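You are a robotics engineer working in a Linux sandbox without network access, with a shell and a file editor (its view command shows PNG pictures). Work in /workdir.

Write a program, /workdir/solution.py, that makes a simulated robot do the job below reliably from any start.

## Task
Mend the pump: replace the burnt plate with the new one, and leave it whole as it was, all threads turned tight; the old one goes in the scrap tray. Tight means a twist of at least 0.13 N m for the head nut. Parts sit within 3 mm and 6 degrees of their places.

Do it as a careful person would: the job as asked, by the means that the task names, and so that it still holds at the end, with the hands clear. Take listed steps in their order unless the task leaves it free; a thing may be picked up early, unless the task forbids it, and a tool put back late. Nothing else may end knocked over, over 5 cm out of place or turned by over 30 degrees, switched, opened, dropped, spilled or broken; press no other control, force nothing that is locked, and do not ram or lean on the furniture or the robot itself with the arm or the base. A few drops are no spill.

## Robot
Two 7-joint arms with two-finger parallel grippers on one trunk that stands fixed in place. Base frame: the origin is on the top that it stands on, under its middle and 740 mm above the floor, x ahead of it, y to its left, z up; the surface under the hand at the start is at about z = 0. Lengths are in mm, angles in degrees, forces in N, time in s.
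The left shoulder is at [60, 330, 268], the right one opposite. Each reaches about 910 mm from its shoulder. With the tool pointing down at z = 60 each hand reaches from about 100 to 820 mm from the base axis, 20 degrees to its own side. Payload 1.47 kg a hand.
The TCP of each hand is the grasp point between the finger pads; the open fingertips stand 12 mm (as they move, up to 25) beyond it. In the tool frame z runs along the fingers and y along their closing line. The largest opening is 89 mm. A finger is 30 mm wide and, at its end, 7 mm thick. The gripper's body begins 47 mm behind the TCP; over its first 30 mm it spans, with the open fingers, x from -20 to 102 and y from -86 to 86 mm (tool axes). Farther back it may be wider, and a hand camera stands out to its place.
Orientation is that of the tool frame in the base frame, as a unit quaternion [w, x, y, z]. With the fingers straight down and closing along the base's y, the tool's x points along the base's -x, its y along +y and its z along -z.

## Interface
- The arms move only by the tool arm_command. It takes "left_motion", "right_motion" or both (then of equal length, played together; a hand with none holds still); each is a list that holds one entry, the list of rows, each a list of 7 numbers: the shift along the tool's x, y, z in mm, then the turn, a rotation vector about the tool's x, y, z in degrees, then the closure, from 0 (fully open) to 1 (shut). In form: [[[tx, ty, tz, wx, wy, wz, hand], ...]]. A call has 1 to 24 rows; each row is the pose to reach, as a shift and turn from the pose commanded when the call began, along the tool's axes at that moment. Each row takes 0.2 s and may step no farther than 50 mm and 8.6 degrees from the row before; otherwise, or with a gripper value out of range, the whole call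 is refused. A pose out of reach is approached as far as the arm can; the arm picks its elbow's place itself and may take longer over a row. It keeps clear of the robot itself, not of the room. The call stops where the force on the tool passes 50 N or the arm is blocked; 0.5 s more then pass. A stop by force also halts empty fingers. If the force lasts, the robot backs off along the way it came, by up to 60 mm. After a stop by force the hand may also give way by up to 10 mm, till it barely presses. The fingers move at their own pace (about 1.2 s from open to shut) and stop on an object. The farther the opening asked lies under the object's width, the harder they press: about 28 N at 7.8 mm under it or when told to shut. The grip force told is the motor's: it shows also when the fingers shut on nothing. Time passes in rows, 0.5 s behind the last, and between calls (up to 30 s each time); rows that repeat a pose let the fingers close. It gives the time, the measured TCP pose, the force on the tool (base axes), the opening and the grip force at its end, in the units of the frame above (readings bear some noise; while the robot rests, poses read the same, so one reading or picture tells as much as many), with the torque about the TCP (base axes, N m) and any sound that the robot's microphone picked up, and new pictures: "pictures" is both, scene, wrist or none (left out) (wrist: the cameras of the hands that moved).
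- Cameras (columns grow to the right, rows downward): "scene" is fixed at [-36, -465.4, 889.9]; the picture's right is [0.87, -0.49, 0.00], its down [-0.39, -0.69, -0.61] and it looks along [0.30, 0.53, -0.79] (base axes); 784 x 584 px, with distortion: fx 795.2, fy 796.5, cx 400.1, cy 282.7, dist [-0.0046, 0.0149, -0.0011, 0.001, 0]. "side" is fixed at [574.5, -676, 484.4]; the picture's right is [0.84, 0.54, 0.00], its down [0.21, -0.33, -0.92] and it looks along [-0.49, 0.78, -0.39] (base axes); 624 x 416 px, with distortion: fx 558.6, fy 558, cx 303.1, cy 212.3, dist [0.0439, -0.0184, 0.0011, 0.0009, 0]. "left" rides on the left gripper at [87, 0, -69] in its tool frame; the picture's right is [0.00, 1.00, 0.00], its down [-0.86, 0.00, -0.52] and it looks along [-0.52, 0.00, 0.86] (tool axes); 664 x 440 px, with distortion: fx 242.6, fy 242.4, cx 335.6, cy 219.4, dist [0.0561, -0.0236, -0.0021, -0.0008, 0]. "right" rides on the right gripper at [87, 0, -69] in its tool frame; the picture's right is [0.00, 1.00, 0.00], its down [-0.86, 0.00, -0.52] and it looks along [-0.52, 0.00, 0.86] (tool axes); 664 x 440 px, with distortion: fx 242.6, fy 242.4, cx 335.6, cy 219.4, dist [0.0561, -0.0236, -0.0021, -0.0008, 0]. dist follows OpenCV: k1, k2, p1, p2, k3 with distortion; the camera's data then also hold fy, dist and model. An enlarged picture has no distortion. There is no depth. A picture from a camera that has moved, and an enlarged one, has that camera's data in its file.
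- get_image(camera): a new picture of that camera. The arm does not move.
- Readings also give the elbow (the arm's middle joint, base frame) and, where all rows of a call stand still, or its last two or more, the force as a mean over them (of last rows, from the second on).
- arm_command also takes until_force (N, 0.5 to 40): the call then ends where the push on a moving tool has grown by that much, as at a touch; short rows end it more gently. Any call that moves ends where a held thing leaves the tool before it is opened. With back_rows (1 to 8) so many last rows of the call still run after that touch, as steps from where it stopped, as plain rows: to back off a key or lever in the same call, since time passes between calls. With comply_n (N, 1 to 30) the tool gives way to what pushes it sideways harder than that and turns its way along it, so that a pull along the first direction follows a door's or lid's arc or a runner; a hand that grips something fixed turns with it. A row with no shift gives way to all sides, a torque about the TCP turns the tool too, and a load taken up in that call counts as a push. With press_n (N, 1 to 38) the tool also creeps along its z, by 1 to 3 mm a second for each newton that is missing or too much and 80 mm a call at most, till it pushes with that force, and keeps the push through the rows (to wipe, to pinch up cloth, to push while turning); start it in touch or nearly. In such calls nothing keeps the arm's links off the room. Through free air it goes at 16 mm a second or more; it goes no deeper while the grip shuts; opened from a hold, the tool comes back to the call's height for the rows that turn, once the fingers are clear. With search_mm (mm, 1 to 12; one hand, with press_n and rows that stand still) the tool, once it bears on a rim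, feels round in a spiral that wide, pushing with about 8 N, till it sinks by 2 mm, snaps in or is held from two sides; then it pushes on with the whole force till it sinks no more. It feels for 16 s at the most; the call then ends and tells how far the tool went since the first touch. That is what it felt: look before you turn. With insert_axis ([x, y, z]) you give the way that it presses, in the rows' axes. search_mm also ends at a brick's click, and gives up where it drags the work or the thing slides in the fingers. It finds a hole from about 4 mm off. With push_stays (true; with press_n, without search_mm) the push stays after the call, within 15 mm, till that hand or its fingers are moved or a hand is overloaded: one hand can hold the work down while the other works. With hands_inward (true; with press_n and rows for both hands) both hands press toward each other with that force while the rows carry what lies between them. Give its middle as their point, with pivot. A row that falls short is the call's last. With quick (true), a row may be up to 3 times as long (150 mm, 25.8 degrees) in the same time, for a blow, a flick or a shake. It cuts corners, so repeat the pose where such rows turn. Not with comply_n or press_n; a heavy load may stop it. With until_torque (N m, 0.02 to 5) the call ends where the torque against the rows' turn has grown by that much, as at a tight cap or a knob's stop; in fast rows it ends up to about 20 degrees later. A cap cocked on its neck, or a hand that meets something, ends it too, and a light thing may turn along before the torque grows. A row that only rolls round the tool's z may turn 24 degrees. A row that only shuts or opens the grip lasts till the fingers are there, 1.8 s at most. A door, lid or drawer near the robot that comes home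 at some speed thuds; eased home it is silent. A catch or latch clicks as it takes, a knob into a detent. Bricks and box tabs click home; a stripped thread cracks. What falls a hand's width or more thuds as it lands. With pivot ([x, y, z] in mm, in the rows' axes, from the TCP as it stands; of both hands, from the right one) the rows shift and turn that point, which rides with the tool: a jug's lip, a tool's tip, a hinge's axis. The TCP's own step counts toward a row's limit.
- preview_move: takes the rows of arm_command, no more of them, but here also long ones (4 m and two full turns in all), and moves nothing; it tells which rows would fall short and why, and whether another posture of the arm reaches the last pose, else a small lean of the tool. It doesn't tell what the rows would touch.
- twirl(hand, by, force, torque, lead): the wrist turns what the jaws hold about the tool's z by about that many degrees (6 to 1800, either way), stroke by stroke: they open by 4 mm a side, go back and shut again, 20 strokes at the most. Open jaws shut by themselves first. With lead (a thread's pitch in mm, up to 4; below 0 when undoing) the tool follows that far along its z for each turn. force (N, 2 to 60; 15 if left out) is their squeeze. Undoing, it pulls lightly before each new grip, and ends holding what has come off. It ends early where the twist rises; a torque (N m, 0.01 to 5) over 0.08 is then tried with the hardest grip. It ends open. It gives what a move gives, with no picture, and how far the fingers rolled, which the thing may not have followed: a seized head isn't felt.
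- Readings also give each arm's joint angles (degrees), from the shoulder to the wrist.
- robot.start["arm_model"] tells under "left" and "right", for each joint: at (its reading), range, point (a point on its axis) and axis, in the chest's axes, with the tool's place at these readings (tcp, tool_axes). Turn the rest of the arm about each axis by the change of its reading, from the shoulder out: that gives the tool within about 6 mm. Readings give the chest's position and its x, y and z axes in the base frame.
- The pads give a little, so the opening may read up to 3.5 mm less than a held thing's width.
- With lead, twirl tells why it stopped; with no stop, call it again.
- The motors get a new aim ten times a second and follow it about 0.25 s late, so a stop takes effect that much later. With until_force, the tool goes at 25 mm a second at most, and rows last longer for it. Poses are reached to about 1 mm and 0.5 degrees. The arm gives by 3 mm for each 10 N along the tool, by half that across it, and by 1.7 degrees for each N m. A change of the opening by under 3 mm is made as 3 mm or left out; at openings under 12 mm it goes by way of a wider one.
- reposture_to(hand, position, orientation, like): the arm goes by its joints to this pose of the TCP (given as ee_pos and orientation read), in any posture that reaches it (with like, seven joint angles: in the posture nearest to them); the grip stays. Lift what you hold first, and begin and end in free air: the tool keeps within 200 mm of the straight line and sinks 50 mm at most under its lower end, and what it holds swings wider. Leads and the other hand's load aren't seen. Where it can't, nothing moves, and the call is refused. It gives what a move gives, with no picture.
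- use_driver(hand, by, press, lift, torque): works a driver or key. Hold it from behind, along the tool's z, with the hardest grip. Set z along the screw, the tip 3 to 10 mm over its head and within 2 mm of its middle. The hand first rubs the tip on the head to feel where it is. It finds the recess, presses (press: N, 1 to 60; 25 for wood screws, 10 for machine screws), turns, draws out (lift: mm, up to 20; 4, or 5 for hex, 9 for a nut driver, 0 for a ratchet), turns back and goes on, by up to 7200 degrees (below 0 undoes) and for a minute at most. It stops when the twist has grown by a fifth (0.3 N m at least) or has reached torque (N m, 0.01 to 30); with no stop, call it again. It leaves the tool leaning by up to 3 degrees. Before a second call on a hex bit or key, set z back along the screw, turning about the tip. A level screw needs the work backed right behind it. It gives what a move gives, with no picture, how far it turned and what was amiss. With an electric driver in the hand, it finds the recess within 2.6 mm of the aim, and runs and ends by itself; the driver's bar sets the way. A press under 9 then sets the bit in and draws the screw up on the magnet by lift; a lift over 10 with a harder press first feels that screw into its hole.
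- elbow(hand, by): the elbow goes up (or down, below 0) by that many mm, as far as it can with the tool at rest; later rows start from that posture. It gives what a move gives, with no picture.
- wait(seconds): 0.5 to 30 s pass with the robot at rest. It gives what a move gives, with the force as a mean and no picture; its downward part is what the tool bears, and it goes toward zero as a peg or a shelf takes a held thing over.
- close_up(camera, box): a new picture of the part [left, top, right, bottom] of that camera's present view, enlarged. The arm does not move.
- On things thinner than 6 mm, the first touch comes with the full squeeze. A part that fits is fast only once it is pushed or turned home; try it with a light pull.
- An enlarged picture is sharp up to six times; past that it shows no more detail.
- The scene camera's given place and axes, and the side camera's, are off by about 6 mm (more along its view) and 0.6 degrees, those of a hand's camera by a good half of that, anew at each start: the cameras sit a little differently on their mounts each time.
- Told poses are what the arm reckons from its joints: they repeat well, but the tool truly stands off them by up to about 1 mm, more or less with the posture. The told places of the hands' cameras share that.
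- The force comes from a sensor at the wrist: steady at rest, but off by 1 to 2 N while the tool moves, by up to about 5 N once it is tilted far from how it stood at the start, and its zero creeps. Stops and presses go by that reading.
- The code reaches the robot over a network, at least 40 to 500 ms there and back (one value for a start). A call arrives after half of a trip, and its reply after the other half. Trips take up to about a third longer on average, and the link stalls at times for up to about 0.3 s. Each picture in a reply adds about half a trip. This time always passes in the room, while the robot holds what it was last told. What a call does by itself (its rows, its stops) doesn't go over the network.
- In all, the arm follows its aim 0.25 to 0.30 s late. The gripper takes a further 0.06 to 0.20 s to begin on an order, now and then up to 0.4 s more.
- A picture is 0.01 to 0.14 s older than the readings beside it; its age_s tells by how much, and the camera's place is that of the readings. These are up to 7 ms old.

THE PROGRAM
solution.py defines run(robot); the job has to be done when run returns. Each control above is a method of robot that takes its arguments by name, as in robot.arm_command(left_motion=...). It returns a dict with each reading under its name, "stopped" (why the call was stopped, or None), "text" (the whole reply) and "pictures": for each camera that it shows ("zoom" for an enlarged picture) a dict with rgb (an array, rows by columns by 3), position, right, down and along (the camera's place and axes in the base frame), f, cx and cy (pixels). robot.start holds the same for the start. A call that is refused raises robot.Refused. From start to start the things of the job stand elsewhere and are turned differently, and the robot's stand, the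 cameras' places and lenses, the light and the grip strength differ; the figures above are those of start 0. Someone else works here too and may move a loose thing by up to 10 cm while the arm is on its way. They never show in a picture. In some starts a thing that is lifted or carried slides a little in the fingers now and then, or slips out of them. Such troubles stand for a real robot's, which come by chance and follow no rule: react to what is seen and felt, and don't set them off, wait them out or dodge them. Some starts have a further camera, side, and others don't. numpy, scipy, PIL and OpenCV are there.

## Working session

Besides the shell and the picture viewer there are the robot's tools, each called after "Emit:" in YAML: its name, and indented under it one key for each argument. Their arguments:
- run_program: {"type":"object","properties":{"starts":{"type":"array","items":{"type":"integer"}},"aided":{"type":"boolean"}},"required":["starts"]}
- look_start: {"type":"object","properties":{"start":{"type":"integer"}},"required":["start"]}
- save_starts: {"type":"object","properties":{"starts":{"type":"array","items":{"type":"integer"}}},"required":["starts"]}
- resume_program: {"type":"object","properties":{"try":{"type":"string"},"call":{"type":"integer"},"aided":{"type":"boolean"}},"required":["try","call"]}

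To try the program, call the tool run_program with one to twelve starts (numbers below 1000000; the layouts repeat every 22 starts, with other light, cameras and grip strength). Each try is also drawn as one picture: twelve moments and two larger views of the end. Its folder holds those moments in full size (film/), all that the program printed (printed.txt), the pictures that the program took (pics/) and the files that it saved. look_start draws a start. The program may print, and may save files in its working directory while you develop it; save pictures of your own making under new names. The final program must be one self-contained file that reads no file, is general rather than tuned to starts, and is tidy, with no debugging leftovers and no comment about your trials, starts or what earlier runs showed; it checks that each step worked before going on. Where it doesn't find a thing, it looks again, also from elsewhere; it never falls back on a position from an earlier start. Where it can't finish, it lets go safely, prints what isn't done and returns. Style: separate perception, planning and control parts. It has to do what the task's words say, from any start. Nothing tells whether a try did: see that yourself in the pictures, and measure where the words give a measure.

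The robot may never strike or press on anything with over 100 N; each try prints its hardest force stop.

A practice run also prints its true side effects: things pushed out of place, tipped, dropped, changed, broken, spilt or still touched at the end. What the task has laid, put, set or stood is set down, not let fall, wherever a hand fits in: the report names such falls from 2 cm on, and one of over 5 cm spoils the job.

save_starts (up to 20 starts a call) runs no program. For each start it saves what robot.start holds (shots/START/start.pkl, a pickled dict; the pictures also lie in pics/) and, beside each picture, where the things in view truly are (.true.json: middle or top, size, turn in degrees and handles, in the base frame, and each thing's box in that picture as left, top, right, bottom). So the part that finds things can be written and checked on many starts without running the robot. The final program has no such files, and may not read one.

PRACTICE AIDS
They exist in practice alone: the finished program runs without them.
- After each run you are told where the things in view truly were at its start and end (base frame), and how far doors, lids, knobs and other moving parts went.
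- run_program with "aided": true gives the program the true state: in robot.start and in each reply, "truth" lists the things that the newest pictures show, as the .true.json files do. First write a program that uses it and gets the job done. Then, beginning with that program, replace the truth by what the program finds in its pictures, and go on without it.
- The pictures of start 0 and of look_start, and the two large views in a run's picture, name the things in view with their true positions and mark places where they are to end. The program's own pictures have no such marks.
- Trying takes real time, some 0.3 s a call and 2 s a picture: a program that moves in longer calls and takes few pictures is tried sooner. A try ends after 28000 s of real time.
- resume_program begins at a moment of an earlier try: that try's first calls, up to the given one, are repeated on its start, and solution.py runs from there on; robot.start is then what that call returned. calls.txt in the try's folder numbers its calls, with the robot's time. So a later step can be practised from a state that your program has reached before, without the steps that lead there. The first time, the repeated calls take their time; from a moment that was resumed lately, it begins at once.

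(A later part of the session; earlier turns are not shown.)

```bash
cd /workdir && cat src/5_job.py
```

```text
# ======================================================================================================
# The job
# ======================================================================================================

TRIES = 8
THREAD_TURNS = 6.3            # from where a nut's thread catches to its seat
SNUG, TIGHT = 0.1, 0.25       # N m
ASIDE, TO_TRAY, TO_SEAT = 'set aside', 'put in the scrap tray', 'fitted'


def surroundings(shape, pose, margin):
    """The corners of a box round the edges by which a thing is known."""
    (x, y), z = np.abs(shape.edges[:, :2]).max(0) + margin, shape.edges[:, 2]
    return transform(pose, lattice((-x, x), (-y, y), (z.min(), z.max()), 1000.0))


class Job:
    def __init__(self, robot):
        self.hands = {side: Hand(robot, side) for side in BASES}
        self.planner = Planner()
        self.views = {side: [] for side in BASES}
        self.sweeps = {}          # for each nut, the range of twist in which the hand can turn it
        self.stage = 'finding the things'

    # --- The steps in their order ---------------------------------------------------------------------

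    def mend(self):
        self.insist(self.survey)
        self.insist(self.measure_pump)
        stand_ins = self.planner.stand_ins(self.new_plate)
        self.planner.things += stand_ins
        for part in [*self.nuts, self.shroud, self.head]:
            self.bring(part, ASIDE)
        self.bring(self.burnt_plate, TO_TRAY)
        self.planner.things = [thing for thing in self.planner.things if thing not in stand_ins]
        for part in [self.new_plate, self.head, self.shroud, *self.nuts]:
            self.bring(part, TO_SEAT)
        for nut in self.nuts:
            self.stage = f'tightening the {nut.name}'
            self.insist(self.tighten, nut)
        self.stage = 'the last check'
        self.insist(self.inspect)

    def insist(self, step, *arguments):
        """Repeats a step till it says that it is done."""
        for _ in range(TRIES):
            try:
                if step(*arguments):
                    return
            except Setback as setback:
                print(f'While {self.stage}: {setback}.')
                self.note_setback()
        raise Setback('it did not work after several tries')

    def note_setback(self):
        """Keeps the next try away from the present poses, and notices a load that is gone."""
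        for hand in self.hands.values():
            if hand.load and not hand.holds(hand.load.shape):
                hand.load.pose = frame((*hand.load_pose[:2, 3], 0.0), yaw_of(hand.load_pose))
                hand.load = None

    def leave(self):
        """Sets down what is still held, and takes the hands out of the way."""
        for hand in self.hands.values():
            if hand.load:
                self.bring(hand.load, ASIDE)
        for hand in self.hands.values():
            self.rest(hand)

    # --- Moving about ---------------------------------------------------------------------------------

    def go(self, hand, goal):
        space = self.planner.space(hand.side, hand.load)
        hand.travel(space.route(hand.pose, hand.twist, goal, hand.body))

    def rest(self, hand):
        if distance(hand.pose, rest_pose(hand.side)) > 20.0:
            self.go(hand, rest_pose(hand.side))

    def call_up(self, side=None):
        """The hand of a side, or the main one, with the other hand out of its way."""
        side = side or self.planner.main_side
        self.rest(self.hands[other_side(side)])
        return self.hands[side]

    def fail_at(self, hand, tool, reason):
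        self.planner.failures[hand.side].append(tool)
        raise Setback(reason)

    # --- Looking --------------------------------------------------------------------------------------

    def survey(self):
        """Looks over the top with each hand, from other places each time, and finds pump, plate and tray."""
        x, heading = [(350.0, 0.0), (280.0, 30.0), (420.0, -30.0)][len(self.views['right']) // 3 % 3]
        for hand in self.hands.values():
            for y in (100.0, 330.0, 560.0):
                self.go(hand, tool_pose((x, OUTWARD[hand.side] * y, 400.0), OUTWARD[hand.side] * heading))
                self.views[hand.side].append(hand.look())
            self.rest(hand)
        things = []
        for name, shape in (('pump', PUMP), ('new plate', NEW_PLATE), ('scrap tray', TRAY)):
            pose, score = search(sum(self.views.values(), []), shape, frame((250.0, 0.0, 0.0)), (280, 800),
                                 range(0, 180, 6), 3.0)
            if score < LIKENESS:
                raise Setback(f'the {name} is not to be seen')
            things.append(Thing(name, shape, pose))
        self.pump, self.new_plate, self.tray = self.planner.things = things
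        self.pump.fitted, self.planner.pump = True, self.pump
        self.planner.choose_main_side()
        return True

    def look_down_on_pump(self, hand, twist, height):
        """Takes the hand over the pump and returns a close view of its top."""
        self.go(hand, twisted(hand.side, (*self.pump.pose[:2, 3], height), twist) @ frame((-15.0, 0.0, 0.0)))
        return hand.close_up(surroundings(PUMP, self.pump.pose, 22.0))

    def measure_pump(self):
        """Sees the pump from three sides, which sets the camera right, too, and maps the room round it."""
        hand = self.call_up()
        self.map_clutter(TALLEST_CLUTTER / 2)
        views, sightings = [], []
        for twist in (-100.0, 0.0, 100.0):
            views.append(self.look_down_on_pump(hand, twist, 235.0))
            sightings.append(find_resting(views[-1], PUMP, self.pump.pose, 21.0))
            self.views[hand.side].append(hand.look())
            if sightings[-1] is None:
                self.survey()
                raise Setback('the pump is not where it seemed to be')
        self.pump.pose, hand.calibrated = calibrate(views, sightings), True
        self.map_clutter()

        def fitted(name, shape, position):
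            seat = self.pump.pose @ frame(position)
            return Thing(name, shape, seat, seat, True)

        self.nuts = [fitted(f'nut {number}', NUT, (*stud, NUT_SEAT)) for number, stud in enumerate(STUDS, 1)]
        self.shroud = fitted('shroud', SHROUD, (0.0, 0.0, SHROUD_SEAT))
        self.head = fitted('cylinder head', HEAD, (0.0, 0.0, HEAD_SEAT))
        self.burnt_plate = fitted('burnt plate', BURNT_PLATE, (0.0, 0.0, PLATE_SEAT))
        self.new_plate.seat = self.burnt_plate.seat
        self.planner.things += [*self.nuts, self.shroud, self.head, self.burnt_plate]
        return True

    def map_clutter(self, _=None):
        self.planner.clutter = clutter_heights(self.views.values(), self.planner.things)

    def sight(self, hand, shape, expected):
        """The pose of a thing that should rest near the expected one, as seen from here; or None."""
        view = hand.close_up(surroundings(shape, expected, 22.0))
        pose = find_resting(view, shape, expected, 0.0 if hand.calibrated else 21.0)
        if pose is not None and not hand.calibrated:
            calibrate_depth(view, pose, expected[2, 3])
            pose, hand.calibrated = find_resting(view, shape, expected, 0.0), True
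        return None if pose is None else settle(view, shape, pose, expected[2, 3])

    def find_again(self, hand, thing):
        """Looks from several places for a thing that is not where it was."""
        shape, last = thing.shape, frame((*thing.pose[:2, 3], 0.0), yaw_of(thing.pose))
        taken = [other.pose for other in self.planner.things if other.shape is shape and other is not thing]
        area = lattice((-170, 170), (-170, 170), (0, 0), 170.0) + last[:3, 3]
        for shift in ((0, 0), (60, 150), (60, -150), (-90, 0), (150, 0)):
            position = last[:3, 3] + [*shift, 330.0] - [90.0 * bool(hand.load), 0.0, 0.0]
            lookout = tool_pose((max(position[0], 240.0), *position[1:]), 0.0)
            if math.isinf(reach_cost(hand.side, lookout)):
                continue
            self.go(hand, lookout)
            rough, score = search([hand.close_up(area)], shape, last, (170, 170), turns(shape, 90, 5),
                                  1.0 if shape is NUT else 2.0, taken)
            pose = self.sight(hand, shape, rough) if score > LIKENESS else None
            if pose is not None:
                thing.pose, thing.fitted = pose, False
                return
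        raise Setback(f'the {thing.name} is not to be found')

    def confirm(self, hand, thing):
        """Looks at a thing and brings its pose up to date; tells whether it was where it was thought."""
        pose = self.sight(hand, thing.shape, thing.pose)
        if pose is None:
            print(f'The {thing.name} is not where it was; looking for it.')
            self.find_again(hand, thing)
            return False
        in_place, thing.pose = distance(pose, thing.pose) < 6.0, pose
        return in_place

    def check_grip(self, hand):
        """Sees how the load sits in the jaws now; tells whether that could be made out."""
        shape = hand.load.shape
        if not hand.holds(shape):
            raise Setback(f'the {hand.load.name} has slipped out')
        view = hand.close_up(surroundings(shape, hand.load_pose, 10.0))
        view.covered = None
        pose = find_held(view, shape, hand.load_pose)
        if pose is not None:
            hand.grip = np.linalg.solve(pose, hand.pose)
        return pose is not None

    def inspect(self):
        hand = self.call_up()
        if find_resting(self.look_down_on_pump(hand, 0.0, 235.0), PUMP, self.pump.pose, 0.0) is None:
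            raise Setback('the pump does not look whole')
        return True

    # --- Carrying parts -------------------------------------------------------------------------------

    def bring(self, part, aim):
        self.stage = f'the {part.name} was being {aim}'
        self.insist(self.carry, part, aim)

    def site(self, part, aim):
        if aim == ASIDE:
            return None
        return self.planner.seat_site(part) if aim == TO_SEAT else self.planner.tray_site(part, self.tray)

    def carry(self, part, aim):
        """Takes a part one stretch of its way; tells whether that was the last one."""
        hand = next((hand for hand in self.hands.values() if hand.load), None)
        if hand is None:
            hand = self.unscrew(part) if part.fitted and part.shape is NUT else self.take(part, self.site(part, aim))
        return hand is not None and self.put(hand, part, aim)

    def take(self, part, goal):
        """Takes a part up and returns the hand; returns None if it had to be sought or dragged first."""
        cost, choice = self.planner.grasp(part, goal)
        if goal and cost > DRAG_COST:
            drag_cost, drag = self.planner.drag(part, goal)
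            if drag_cost < cost:
                return self.drag(part, *drag)
        if choice is None:
            raise Setback('no hand can get at it')
        hand, grip = self.call_up(choice[0]), choice[1]
        if not self.close_on(hand, part, part.shape, grip):
            return None
        self.lift(hand, part, grip)
        return hand

    def close_on(self, hand, part, shape, grip):
        """Grips a part, unless a look from above shows that it has been moved."""
        space = self.planner.space(hand.side, part)
        hand.opening = shape.opening
        self.go(hand, space.hover(shape, part.pose, grip))
        if not self.confirm(hand, part):
            return False
        tool = part.pose @ grip
        above = raised(tool, hand.pose[2, 3] - tool[2, 3])
        if not hand.reaches([above, tool]):
            self.fail_at(hand, tool, 'the arm cannot take that grip')
        hand.follow([above])
        if not hand.ease_to(tool):
            hand.follow([above])
            self.fail_at(hand, tool, 'the hand met something on its way down')
        hand.set_opening(shape.width - SQUEEZE)
        if not hand.holds(shape):
            hand.set_opening(shape.opening)
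            hand.follow([above])
            self.fail_at(hand, tool, 'the jaws did not close on it')
        return True

    def lift(self, hand, part, grip):
        hover = self.planner.space(hand.side, part).hover(part.shape, part.pose, grip)
        hand.load, hand.grip, part.fitted = part, grip, False
        if not hand.ease_to(raised(hand.pose, hover[2, 3] - hand.pose[2, 3]), 18.0):
            raise Setback('it did not come up freely')

    def drag(self, part, grip, end):
        hand, shape = self.call_up(), by_the_lug(part.shape)
        if self.close_on(hand, part, shape, grip):
            start = hand.pose
            hand.ease_to(frame(end[:3, 3] - part.pose[:3, 3]) @ start, 15.0)
            part.pose = frame((*(hand.pose - start)[:2, 3], 0.0)) @ part.pose
            hand.set_opening(shape.opening)
            hand.follow([raised(hand.pose, 50.0)])

    def put(self, hand, part, aim):
        """Brings a held part to its aim, or else sets it down for a better grip; tells which it was."""
        goal = self.site(part, aim)
        pose = self.planner.placing(hand.side, part, hand.grip, goal) if self.check_grip(hand) and goal else None
        if pose is None:
            pose = self.planner.parking(hand.side, part, hand.grip, goal)
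            if pose is None:
                raise Setback('there is no room to set it down')
            self.set_down(hand, part, pose)
            return aim == ASIDE
        if aim == TO_TRAY:
            return self.put_in_tray(hand, part, pose)
        return self.screw_on(hand, part) if part.shape is NUT else self.fit(hand, part, pose)

    def hold_over(self, hand, part, pose):
        """Carries the load to straight over a pose and sees that it has not slid much on the way."""
        planned = pose @ hand.grip
        self.go(hand, self.planner.space(hand.side, part).hover(part.shape, pose, hand.grip))
        self.check_grip(hand)
        tool = pose @ hand.grip
        if np.abs(step_between(planned, tool)).max() > 5.0:
            raise Setback('it has slid in the fingers')
        above = raised(tool, hand.pose[2, 3] - tool[2, 3])
        if not hand.reaches([above, tool]):
            self.fail_at(hand, tool, 'the arm cannot reach that place')
        hand.follow([above])
        return above

    def lower_and_release(self, hand, part, pose, above):
        """Lowers the load till it rests at the pose's height, lets go and looks at it."""
        tool = pose @ hand.grip
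        if not hand.ease_to(raised(tool, 7.0)) or hand.creep_to(raised(tool, -7.0)) \
                or hand.pose[2, 3] > tool[2, 3] + 4.0 or not hand.holds(part.shape):
            hand.follow([raised(hand.pose, above[2, 3] - hand.pose[2, 3])])
            self.fail_at(hand, tool, 'it did not come to rest at the right height')
        self.release(hand, pose)
        hand.follow([above])

    def release(self, hand, pose):
        hand.load.pose = pose
        hand.set_opening(hand.load.shape.opening)
        hand.load = None

    def set_down(self, hand, part, pose):
        self.lower_and_release(hand, part, pose, self.hold_over(hand, part, pose))
        self.confirm(hand, part)

    def put_in_tray(self, hand, part, pose):
        above = self.hold_over(hand, part, pose)
        if not self.confirm(hand, self.tray):
            return False
        self.lower_and_release(hand, part, pose, above)
        return self.confirm(hand, part)

    def fit(self, hand, part, pose):
        """Threads a flat part onto the four studs and lowers it to its seat."""
        above = self.hold_over(hand, part, pose)
        entry = STUD_TOP - pose[2, 3]
        for shift in [(0.0, 0.0), *FEELING_STEPS]:
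            shifted = frame((*shift, 0.0)) @ pose
            tool = shifted @ hand.grip
            if hand.ease_to(raised(tool, entry + 4.0)) and hand.creep_to(raised(tool, entry - 7.0)):
                break
            hand.follow([raised(hand.pose, 4.0)])
        else:
            hand.follow([above])
            self.fail_at(hand, tool, 'it did not go onto the studs')
        self.lower_and_release(hand, part, shifted, above)
        part.pose, part.fitted = pose, True
        return self.confirm(hand, part)

    # --- Nuts -----------------------------------------------------------------------------------------

    def on_nut(self, nut, twist):
        """The tool's pose for gripping a nut on its stud with a twist."""
        return twisted(self.planner.main_side, (nut.pose @ grip_on(NUT))[:3, 3], twist)

    def sweep(self, hand, nut):
        """The range of twist in which the arm, now over a stud, can turn the nut there."""
        if nut not in self.sweeps:
            position = (nut.seat @ grip_on(NUT))[:3, 3]
            for low, high in self.planner.sweeps(nut):
                if hand.reaches([twisted(hand.side, position, twist) for twist in range(low, high + 1, 20)]):
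                    self.sweeps[nut] = low, high
                    break
            else:
                raise Setback('the arm cannot turn it')
        return self.sweeps[nut]

    def go_over_nut(self, nut):
        hand = self.call_up()
        hand.opening = NUT.opening
        self.go(hand, raised(self.on_nut(nut, sum(self.planner.sweeps(nut)[0]) / 2), 55.0))
        return hand

    def sink_round_nut(self, hand, nut, twist):
        hand.roll(hand.twist - twist)
        tool = self.on_nut(nut, twist)
        hand.follow([raised(tool, 25.0)])
        if not hand.ease_to(tool):
            raise Setback('the hand met something on its way down')

    def regrip(self, hand, nut, twist):
        """Lets go of a nut on its stud, rolls back to a twist and grips it again."""
        hand.set_opening(NUT.opening)
        hand.roll(hand.twist - twist)
        hand.play([[*step_between(hand.pose, self.on_nut(nut, twist))]])
        hand.set_opening(NUT.width - SQUEEZE)

    def unscrew(self, nut):
        """Undoes a nut stroke by stroke, lifts it off and returns the hand."""
        hand = self.go_over_nut(nut)
        if not self.confirm(hand, nut):
            return None
        low, high = self.sweep(hand, nut)
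        self.sink_round_nut(hand, nut, low)
        slack_force = hand.read('force')[2]
        hand.set_opening(NUT.width - SQUEEZE)
        for _ in range(math.ceil(10 * 360 / (high - low))):
            hand.roll(low - high, lead=THREAD_PITCH)
            nut.pose = raised(nut.pose, THREAD_PITCH * (high - low) / 360)
            if nut.pose[2, 3] > NUT_SEAT + 6.0 and not hand.is_held_down(slack_force):
                nut.pose = frame(nut.pose[:3, 3], yaw_of(hand.pose))
                self.lift(hand, nut, grip_on(NUT))
                return hand
            self.regrip(hand, nut, low)
        hand.set_opening(NUT.opening)
        raise Setback('it does not come off')

    def screw_on(self, hand, nut):
        """Starts a held nut on its stud and runs it down till it is snug."""
        low, high = self.sweeps[nut]
        start = raised(nut.seat, THREAD_TURNS * THREAD_PITCH)
        heading = azimuth(hand.side, start[:3, 3]) + high
        pose = frame(start[:3, 3], heading - yaw_of(hand.grip))
        above = self.hold_over(hand, nut, pose)
        for shift in [(0.0, 0.0), *FEELING_STEPS]:
            tool = frame((*shift, 0.0)) @ pose @ hand.grip
            hand.ease_to(raised(tool, 6.0))
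            slack_force = hand.read('force')[2]
            hand.creep_to(raised(tool, -4.0))
            hand.roll(high - low, 12.0, THREAD_PITCH, until_torque=SNUG)
            if hand.is_held_down(slack_force):
                break
            hand.follow([raised(hand.pose, 8.0)])
            hand.roll(hand.twist - high)
        else:
            hand.follow([above])
            self.fail_at(hand, tool, 'its thread did not catch')
        self.release(hand, frame(start[:3, 3] - [0.0, 0.0, THREAD_PITCH * (high - hand.twist) / 360], yaw_of(hand.pose)))
        nut.fitted = True
        self.run_down(hand, nut, SNUG)
        return True

    def run_down(self, hand, nut, torque):
        """With open jaws round a nut on its stud: turns it on till it resists with a torque."""
        low, high = self.sweeps[nut]
        for _ in range(math.ceil(10 * 360 / (high - low))):
            flats = yaw_of(nut.pose) - azimuth(hand.side, nut.pose[:3, 3])
            self.regrip(hand, nut, high + 10 - (high + 10 - flats) % 60)
            stopped = False
            while not stopped and hand.twist > low + 3:
                near_seat = nut.pose[2, 3] < NUT_SEAT + 2.0
                before = hand.twist
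                stopped = hand.roll(min(before - low, 120 if near_seat else 240), 5.0 if near_seat else 24.0,
                                    THREAD_PITCH, until_torque=torque)
                height = max(NUT_SEAT, nut.pose[2, 3] - THREAD_PITCH * (before - hand.twist) / 360)
                nut.pose = frame((*nut.pose[:2, 3], height), yaw_of(hand.pose))
            if stopped:
                hand.set_opening(NUT.opening)
                hand.follow([raised(hand.pose, 40.0)])
                return
        hand.set_opening(NUT.opening)
        raise Setback('it does not get tight')

    def tighten(self, nut):
        hand = self.go_over_nut(nut)
        self.sink_round_nut(hand, nut, self.sweeps[nut][1])
        self.run_down(hand, nut, TIGHT)
        return True


def run(robot):
    job = Job(robot)
    try:
        job.mend()
        print('The pump is mended, and the burnt plate is in the scrap tray.')
    except (Setback, robot.Refused) as trouble:
        print(f'Not done. Gave up while {job.stage}: {trouble}.')
    try:
        job.leave()
    except (Setback, robot.Refused) as trouble:
        print(f'The hands could not be taken clear: {trouble}.')
```

View /workdir/start0/pics/000_scene.png

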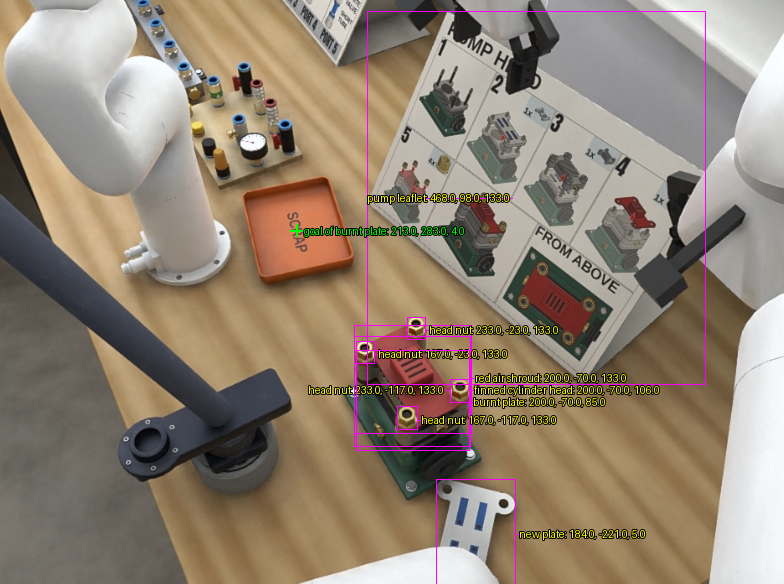

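```bash
cd /workdir && ls runs runs/012* dev && cut -c1-230 runs/012_start5/log.txt | sed -n '60,160p'
```

```text
dev:
build.sh
e1.py
e2.py
e3.py
e4.py
e5.py
e6.py
e7.py
e8.py
e9.py
hoplib.py
kin0.py
kin1.py
lay.py
log.py
meas.py
mk.sh
sol.py
t1.py
t10.py
t2.py
t3.py
t4.py
t5.py
t6.py
t7.py
t8.py
t9.py
tp.py
xlib.py
ylib.py

runs:
003_start0
004_start0
005_start0
006_start0
007_start0
007_start1
007_start10
007_start11
007_start14
007_start18
007_start2
007_start21
007_start3
007_start5
007_start6
007_start7
008_start1
008_start18
008_start21
008_start6
009_start10
009_start18
009_start21
009_start6
009_start7
010_start18
010_start21
010_start7
010_start8
011_start0
011_start5
012_start5
012_start7

runs/012_start5:
calls.txt
film
film.png
log.txt
pics
printed.txt
solution.py

runs/012_start7:
calls.txt
film
film.png
log.txt
pics
printed.txt
solution.py
v47_rest.pkl
v47_rest.png
59 arm r t120 10 [   0.     0.     0.     0.     0.  -120.2    0.7]  p [216.9, -173.5, 157.0] hd -75.2 F [0.3, 0.2, 0.0] T [-0.03, 0.05, 0.0] w 28.4 J7 91 ez 447 
60 arm r t121 1 [-0.2 -0.5  0.3 -0.2  0.1 -0.1  0.7]  p [217.5, -172.5, 157.0] hd -74.9 F [0.3, 0.1, -0.1] T [-0.02, 0.04, -0.01] w 28.4 J7 91 ez 449 
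61 arm r t122 1 [0.  0.  0.  0.  0.  0.  0.9]  p [217.1, -172.6, 156.8] hd -74.9 F [-1.3, -0.2, 0.0] T [-0.03, 0.08, 0.0] w 17.2 J7 91 ez 449 
62 arm r t125 10 [  0.    0.   -1.    0.    0.  120.    0.9]  p [217.8, -173.1, 157.8] hd 165.2 F [-0.1, 0.6, 0.0] T [-0.03, 0.05, -0.02] w 17.2 J7 -108 ez 488 
63 arm r t127 1 [0.  0.  0.  0.  0.  0.  0.7]  p [217.8, -173.1, 157.8] hd 165.3 F [0.3, 0.1, -0.1] T [-0.02, 0.05, 0.0] w 28.4 J7 -108 ez 488 
64 arm r t130 11 [   0.     0.     0.     0.     0.  -119.5    0.7]  p [217.9, -172.9, 157.8] hd -75.2 F [0.4, -0.1, -0.4] T [-0.01, 0.07, 0.0] w 28.4 J7 91 ez 449 
65 arm r t131 1 [ 0.1  0.6  0.1 -0.1  0.1 -0.1  0.7]  p [217.8, -173.3, 157.4] hd -75.0 F [0.2, 0.0, -0.2] T [0.0, 0.03, 0.0] w 28.4 J7 91 ez 450 
66 arm r t132 1 [0.  0.  0.  0.  0.  0.  0.9]  p [217.0, -172.5, 157.5] hd -75.0 F [1.0, 0.4, -0.2] T [0.01, 0.02, 0.0] w 16.8 J7 91 ez 449 
67 arm r t135 10 [  0.    0.   -1.    0.    0.  120.    0.9]  p [217.8, -173.1, 158.5] hd 164.9 F [2.8, -1.4, 0.2] T [-0.11, -0.08, -0.02] w 16.8 J7 -108 ez 487 
68 arm r t136 1 [0.  0.  0.  0.  0.  0.  0.7]  p [216.6, -173.4, 159.1] hd 164.8 F [0.3, 0.0, 0.0] T [-0.01, 0.04, 0.0] w 28.4 J7 -108 ez 486 
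69 arm r t139 10 [   0.     0.     0.     0.     0.  -120.2    0.7]  p [217.0, -172.8, 158.6] hd -75.3 F [0.3, 0.1, 0.0] T [-0.02, 0.04, 0.01] w 28.4 J7 91 ez 449 
70 arm r t140 1 [ 0.4 -0.2 -0.1  0.1  0.3 -0.2  0.7]  p [217.7, -173.6, 159.4] hd -74.6 F [0.3, -0.1, -0.2] T [0.01, 0.04, 0.0] w 28.4 J7 91 ez 449 
71 arm r t142 1 [0.  0.  0.  0.  0.  0.  0.9]  p [217.6, -173.7, 159.2] hd -74.6 F [0.0, -0.2, -0.2] T [0.01, 0.05, 0.01] w 16.8 J7 91 ez 448 
72 arm r t144 10 [  0.    0.   -1.    0.    0.  120.    0.9]  p [216.6, -172.7, 159.9] hd 165.6 F [-4.3, 2.7, 1.9] T [-0.04, 0.03, -0.01] w 16.8 J7 -109 ez 487 
73 arm r t146 1 [0.  0.  0.  0.  0.  0.  0.7]  p [216.6, -172.7, 159.8] hd 166.1 F [0.1, 0.3, -0.3] T [-0.05, 0.01, 0.0] w 28.4 J7 -109 ez 488 
74 arm r t149 11 [   0.     0.     0.     0.     0.  -119.     0.7]  p [217.4, -173.7, 159.5] hd -75.8 F [0.3, 0.3, 0.2] T [-0.05, 0.04, 0.0] w 28.4 J7 92 ez 448 
75 arm r t150 1 [-0.5 -0.  -0.2  0.1 -0.4 -0.7  0.7]  p [217.4, -173.6, 159.8] hd -75.0 F [0.1, 0.2, 0.0] T [-0.04, 0.02, 0.0] w 28.4 J7 91 ez 446 
76 arm r t152 1 [0.  0.  0.  0.  0.  0.  0.9]  p [217.4, -173.7, 159.7] hd -75.0 F [0.0, 0.2, 0.1] T [-0.06, 0.03, 0.01] w 17.2 J7 91 ez 447 
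77 arm r t154 10 [  0.    0.   -1.    0.    0.  120.    0.9]  p [216.6, -172.8, 160.7] hd 165.6 F [-3.6, 2.5, 0.1] T [-0.04, 0.09, -0.02] w 17.2 J7 -108 ez 485 
78 arm r t156 1 [0.  0.  0.  0.  0.  0.  0.7]  p [216.6, -172.8, 160.6] hd 165.8 F [0.2, 0.1, 0.0] T [-0.02, 0.03, 0.0] w 28.4 J7 -109 ez 486 
79 arm r t159 11 [   0.     0.     0.     0.     0.  -119.4    0.7]  p [216.9, -172.9, 160.9] hd -75.7 F [0.2, 0.1, -0.1] T [-0.02, 0.03, 0.0] w 28.4 J7 92 ez 447 
80 arm r t160 1 [ 0.4 -0.3  0.2 -0.1 -0.2 -0.6  0.7]  p [217.9, -173.5, 160.8] hd -75.0 F [0.7, 0.0, -0.1] T [-0.02, 0.08, 0.02] w 28.4 J7 91 ez 450 
81 arm r t161 1 [0.  0.  0.  0.  0.  0.  0.9]  p [217.5, -173.4, 160.8] hd -74.9 F [-0.2, 0.3, 0.3] T [-0.02, 0.08, 0.01] w 17.2 J7 91 ez 450 
82 arm r t164 10 [  0.    0.   -1.    0.    0.  120.    0.9]  p [217.3, -172.9, 161.5] hd 165.4 F [-3.4, 2.7, 1.1] T [0.13, 0.22, -0.01] w 16.8 J7 -108 ez 485 
83 arm r t165 2 [ 0.   0.  -1.5  0.   0.   0.   0.9]  p [217.3, -173.0, 161.5] hd 165.5 F [-1.5, 4.6, -3.8] T [0.03, 0.0, -0.01] w 16.8 J7 -108 ez 485 
84 arm r t166 1 [ 0.   0.1  0.  -0.  -0.   0.1  0.9]  p [217.3, -173.0, 161.5] hd 165.5 F [-1.5, 4.5, -3.9] T [0.05, 0.03, 0.0] w 16.8 J7 -108 ez 485 
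85 arm r t168 1 [0.  0.  0.  0.  0.  0.  0.7]  p [217.3, -172.9, 161.4] hd 165.3 F [0.4, 0.1, -0.2] T [-0.01, 0.06, 0.01] w 28.4 J7 -108 ez 485 
86 arm r t171 11 [   0.     0.     0.     0.     0.  -119.7    0.7]  p [217.4, -173.1, 163.0] hd -75.6 F [0.3, -0.1, -0.2] T [0.01, 0.04, 0.01] w 28.4 J7 91 ez 445 
87 arm r t172 1 [ 0.1  0.1  1.3 -0.   0.3 -0.5  0.7]  p [217.3, -173.4, 161.7] hd -74.8 F [0.3, 0.0, -0.2] T [-0.01, 0.06, 0.0] w 28.4 J7 91 ez 448 
88 arm r t173 1 [0.  0.  0.  0.  0.  0.  0.9]  p [217.4, -173.2, 161.8] hd -74.8 F [0.9, 0.3, -0.3] T [-0.03, 0.02, 0.01] w 16.8 J7 91 ez 448 
89 arm r t176 10 [  0.    0.   -1.    0.    0.  120.    0.9]  p [217.3, -172.8, 162.7] hd 165.4 F [-3.4, 2.5, 1.5] T [0.03, 0.07, -0.02] w 16.8 J7 -108 ez 486 
90 arm r t177 2 [ 0.   0.  -1.5  0.   0.   0.   0.9]  p [217.3, -172.9, 162.7] hd 165.5 F [-1.3, 4.7, -3.4] T [0.06, 0.04, -0.01] w 16.8 J7 -108 ez 486 
91 arm r t178 1 [ 0.   0.1 -0.  -0.   0.   0.1  0.9]  p [217.3, -172.9, 162.7] hd 165.5 F [-1.3, 4.4, -3.5] T [0.08, 0.03, -0.01] w 16.8 J7 -108 ez 486 
92 arm r t180 1 [0.  0.  0.  0.  0.  0.  0.7]  p [217.3, -172.8, 162.6] hd 165.2 F [0.2, 0.0, -0.3] T [0.0, 0.04, 0.0] w 28.4 J7 -108 ez 487 
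93 arm r t183 11 [   0.     0.     0.     0.     0.  -119.8    0.7]  p [217.8, -173.0, 164.5] hd -75.3 F [0.2, -0.2, -0.2] T [0.03, 0.04, 0.0] w 28.4 J7 91 ez 447 
94 arm r t184 1 [ 0.   0.5  1.8  0.1 -0.1 -0.2  0.7]  p [217.2, -173.7, 162.5] hd -75.3 F [0.2, -0.1, 0.0] T [0.01, 0.04, 0.0] w 28.4 J7 91 ez 446 
95 arm r t185 1 [0.  0.  0.  0.  0.  0.  0.9]  p [217.5, -173.8, 162.4] hd -75.3 F [2.1, 0.3, 0.0] T [-0.02, 0.04, -0.01] w 17.2 J7 91 ez 446 
96 arm r t188 10 [  0.    0.   -1.    0.    0.  120.    0.9]  p [216.7, -172.9, 163.4] hd 165.4 F [-2.5, 2.4, 1.5] T [0.0, 0.07, 0.0] w 16.8 J7 -108 ez 484 
97 arm r t189 2 [ 0.   0.  -1.5  0.   0.   0.   0.9]  p [216.7, -173.0, 163.4] hd 165.5 F [0.1, 4.7, -3.6] T [0.05, 0.05, 0.0] w 16.8 J7 -108 ez 484 
98 arm r t190 1 [ 0.   0.1  0.  -0.  -0.   0.1  0.9]  p [216.7, -173.0, 163.4] hd 165.5 F [0.1, 4.8, -3.7] T [0.03, 0.05, 0.0] w 16.8 J7 -108 ez 484 
99 arm r t192 1 [0.  0.  0.  0.  0.  0.  0.7]  p [216.6, -173.0, 163.3] hd 165.5 F [0.4, 0.1, -0.1] T [-0.02, 0.05, 0.0] w 28.4 J7 -108 ez 484 
100 arm r t195 11 [   0.     0.     0.     0.     0.  -119.5    0.7]  p [217.2, -173.3, 164.8] hd -75.8 F [0.9, 0.0, -0.3] T [0.01, 0.13, 0.0] w 28.4 J7 91 ez 446 
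101 arm r t196 1 [-0.1 -0.1  1.1  0.3  0.  -0.7  0.7]  p [217.4, -173.3, 164.3] hd -74.8 F [0.1, 0.0, 0.0] T [-0.01, 0.02, 0.01] w 28.4 J7 90 ez 443 
102 arm r t197 1 [0.  0.  0.  0.  0.  0.  0.9]  p [217.2, -173.3, 164.2] hd -74.8 F [-0.8, 0.0, -0.1] T [0.01, 0.05, 0.01] w 16.8 J7 90 ez 444 
103 arm r t200 10 [  0.    0.   -1.    0.    0.  120.    0.9]  p [217.2, -173.2, 164.7] hd 165.4 F [0.5, 0.1, 0.0] T [0.01, 0.09, -0.01] w 16.8 J7 -108 ez 483 
104 arm r t201 2 [ 0.   0.  -1.5  0.   0.   0.   0.9]  p [217.0, -173.3, 166.9] hd 165.1 F [0.4, 0.0, -0.1] T [-0.01, 0.06, 0.0] w 16.8 J7 -108 ez 483 
105 arm r t202 2 [-0.2  0.2 -2.8 -0.  -0.1 -0.3  0.9] {'until_force': 4.0} p [217.3, -173.3, 169.5] hd 165.6 F [0.1, 0.2, 0.1] T [-0.03, 0.02, 0.0] w 16.8 J7 -108 ez 482 
106 arm r t203 1 [0.2 0.1 4.8 0.  0.  0.2 0.9]  p [217.2, -173.0, 164.3] hd 165.1 F [-0.6, 1.3, 0.0] T [-0.02, 0.07, 0.01] w 16.8 J7 -108 ez 484 
107 arm r t205 6 [ -0.3   0.2 -55.4   0.    0.   -0.    0.9] {'until_force': 18.0} p [217.1, -172.9, 164.3] hd 165.1 F [0.4, 0.7, -0.8] T [-0.05, 0.05, 0.02] w 16.8 J7 -108 ez 484 ["stopped in row 2 (right hand): the force on the 
!! SETBACK in unscrew it did not come up freely
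!! SETBACK in carry it did not come up freely
>> carry nut 1 set aside
  # 108 held NUT exp [ 217.28 -172.86  134.6   165.07    0.36] diff [ 0.49 -0.21  0.15  0.11 -0.37  0.  ] [0.99, 0.99, 0.99] TRUE [217.0, -173.0, 142.0] 135.0 0
>> set_down nut 1
109 arm r t207 24 [-152.9   -6.4   65.3    0.7   -0.2  101.     0.9]  p [227.3, -176.0, 192.7] hd 157.7 F [0.0, -0.2, -0.3] T [0.04, 0.01, 0.0] w 8.8 J7 -103 ez 484 ['stopped in row 3 (right hand): the held thing left the tool; th
!! SETBACK in set_down the arm was stopped on its way
!! SETBACK in carry the arm was stopped on its way
>> carry nut 1 set aside
>> grasp nut 1
<< grasp inf None
!! SETBACK in carry no hand can get at it
>> carry nut 1 set aside
>> grasp nut 1
<< grasp inf None
!! SETBACK in carry no hand can get at it
>> carry nut 1 set aside
>> grasp nut 1
<< grasp inf None
!! SETBACK in carry no hand can get at it
>> carry nut 1 set aside
>> grasp nut 1
<< grasp inf None
!! SETBACK in carry no hand can get at it
>> carry nut 1 set aside
>> grasp nut 1
<< grasp inf None
!! SETBACK in carry no hand can get at it
>> carry nut 1 set aside
>> grasp nut 1
<< grasp inf None
!! SETBACK in carry no hand can get at it
>> leave
110 arm r t213 24 [ -49.1 -234.  -116.7    0.6    0.   131.9    0.9]  p [183.7, -411.2, 309.1] hd 25.7 F [0.4, -0.1, -0.4] T [0.0, 0.06, 0.01] w 8.8 J7 -35 ez 408 
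111 arm r t214 2 [-14.6   7.3  -6.5  -0.1  -0.3   9.3   0.9]  p [173.5, -423.7, 316.1] hd 16.7 F [0.4, 0.0, -0.1] T [-0.01, 0.07, 0.0] w 8.8 J7 -30 ez 409 
112 elb r t215 0   p [173.7, -423.7, 316.0] hd 16.8 F [0.4, 0.2, -0.1] T [-0.05, 0.07, 0.01] w 8.8 J7 -47 ez 424 
113 arm r t221 24 [-312.3  124.8  -95.4    0.5    0.   126.7    0.9]  p [-89.4, -632.8, 413.7] hd -110.1 F [0.2, -0.2, -0.3] T [0.0, 0.03, 0.01] w 8.8 J7 9 ez 545 
114 arm r t222 3 [38.6 29.1 -6.4 -0.1  0.1  9.9  0.9]  p [-130.9, -658.7, 420.4] hd -120.2 F [0.3, 0.1, -0.2] T [-0.03, 0.06, 0.0] w 8.8 J7 12 ez 557 
115 elb r t223 0   p [-130.2, -658.7, 419.9] hd -120.2 F [0.4, -0.2, -0.3] T [0.02, 0.07, 0.0] w 8.8 J7 6 ez 562 
real 170.48324346542358
```

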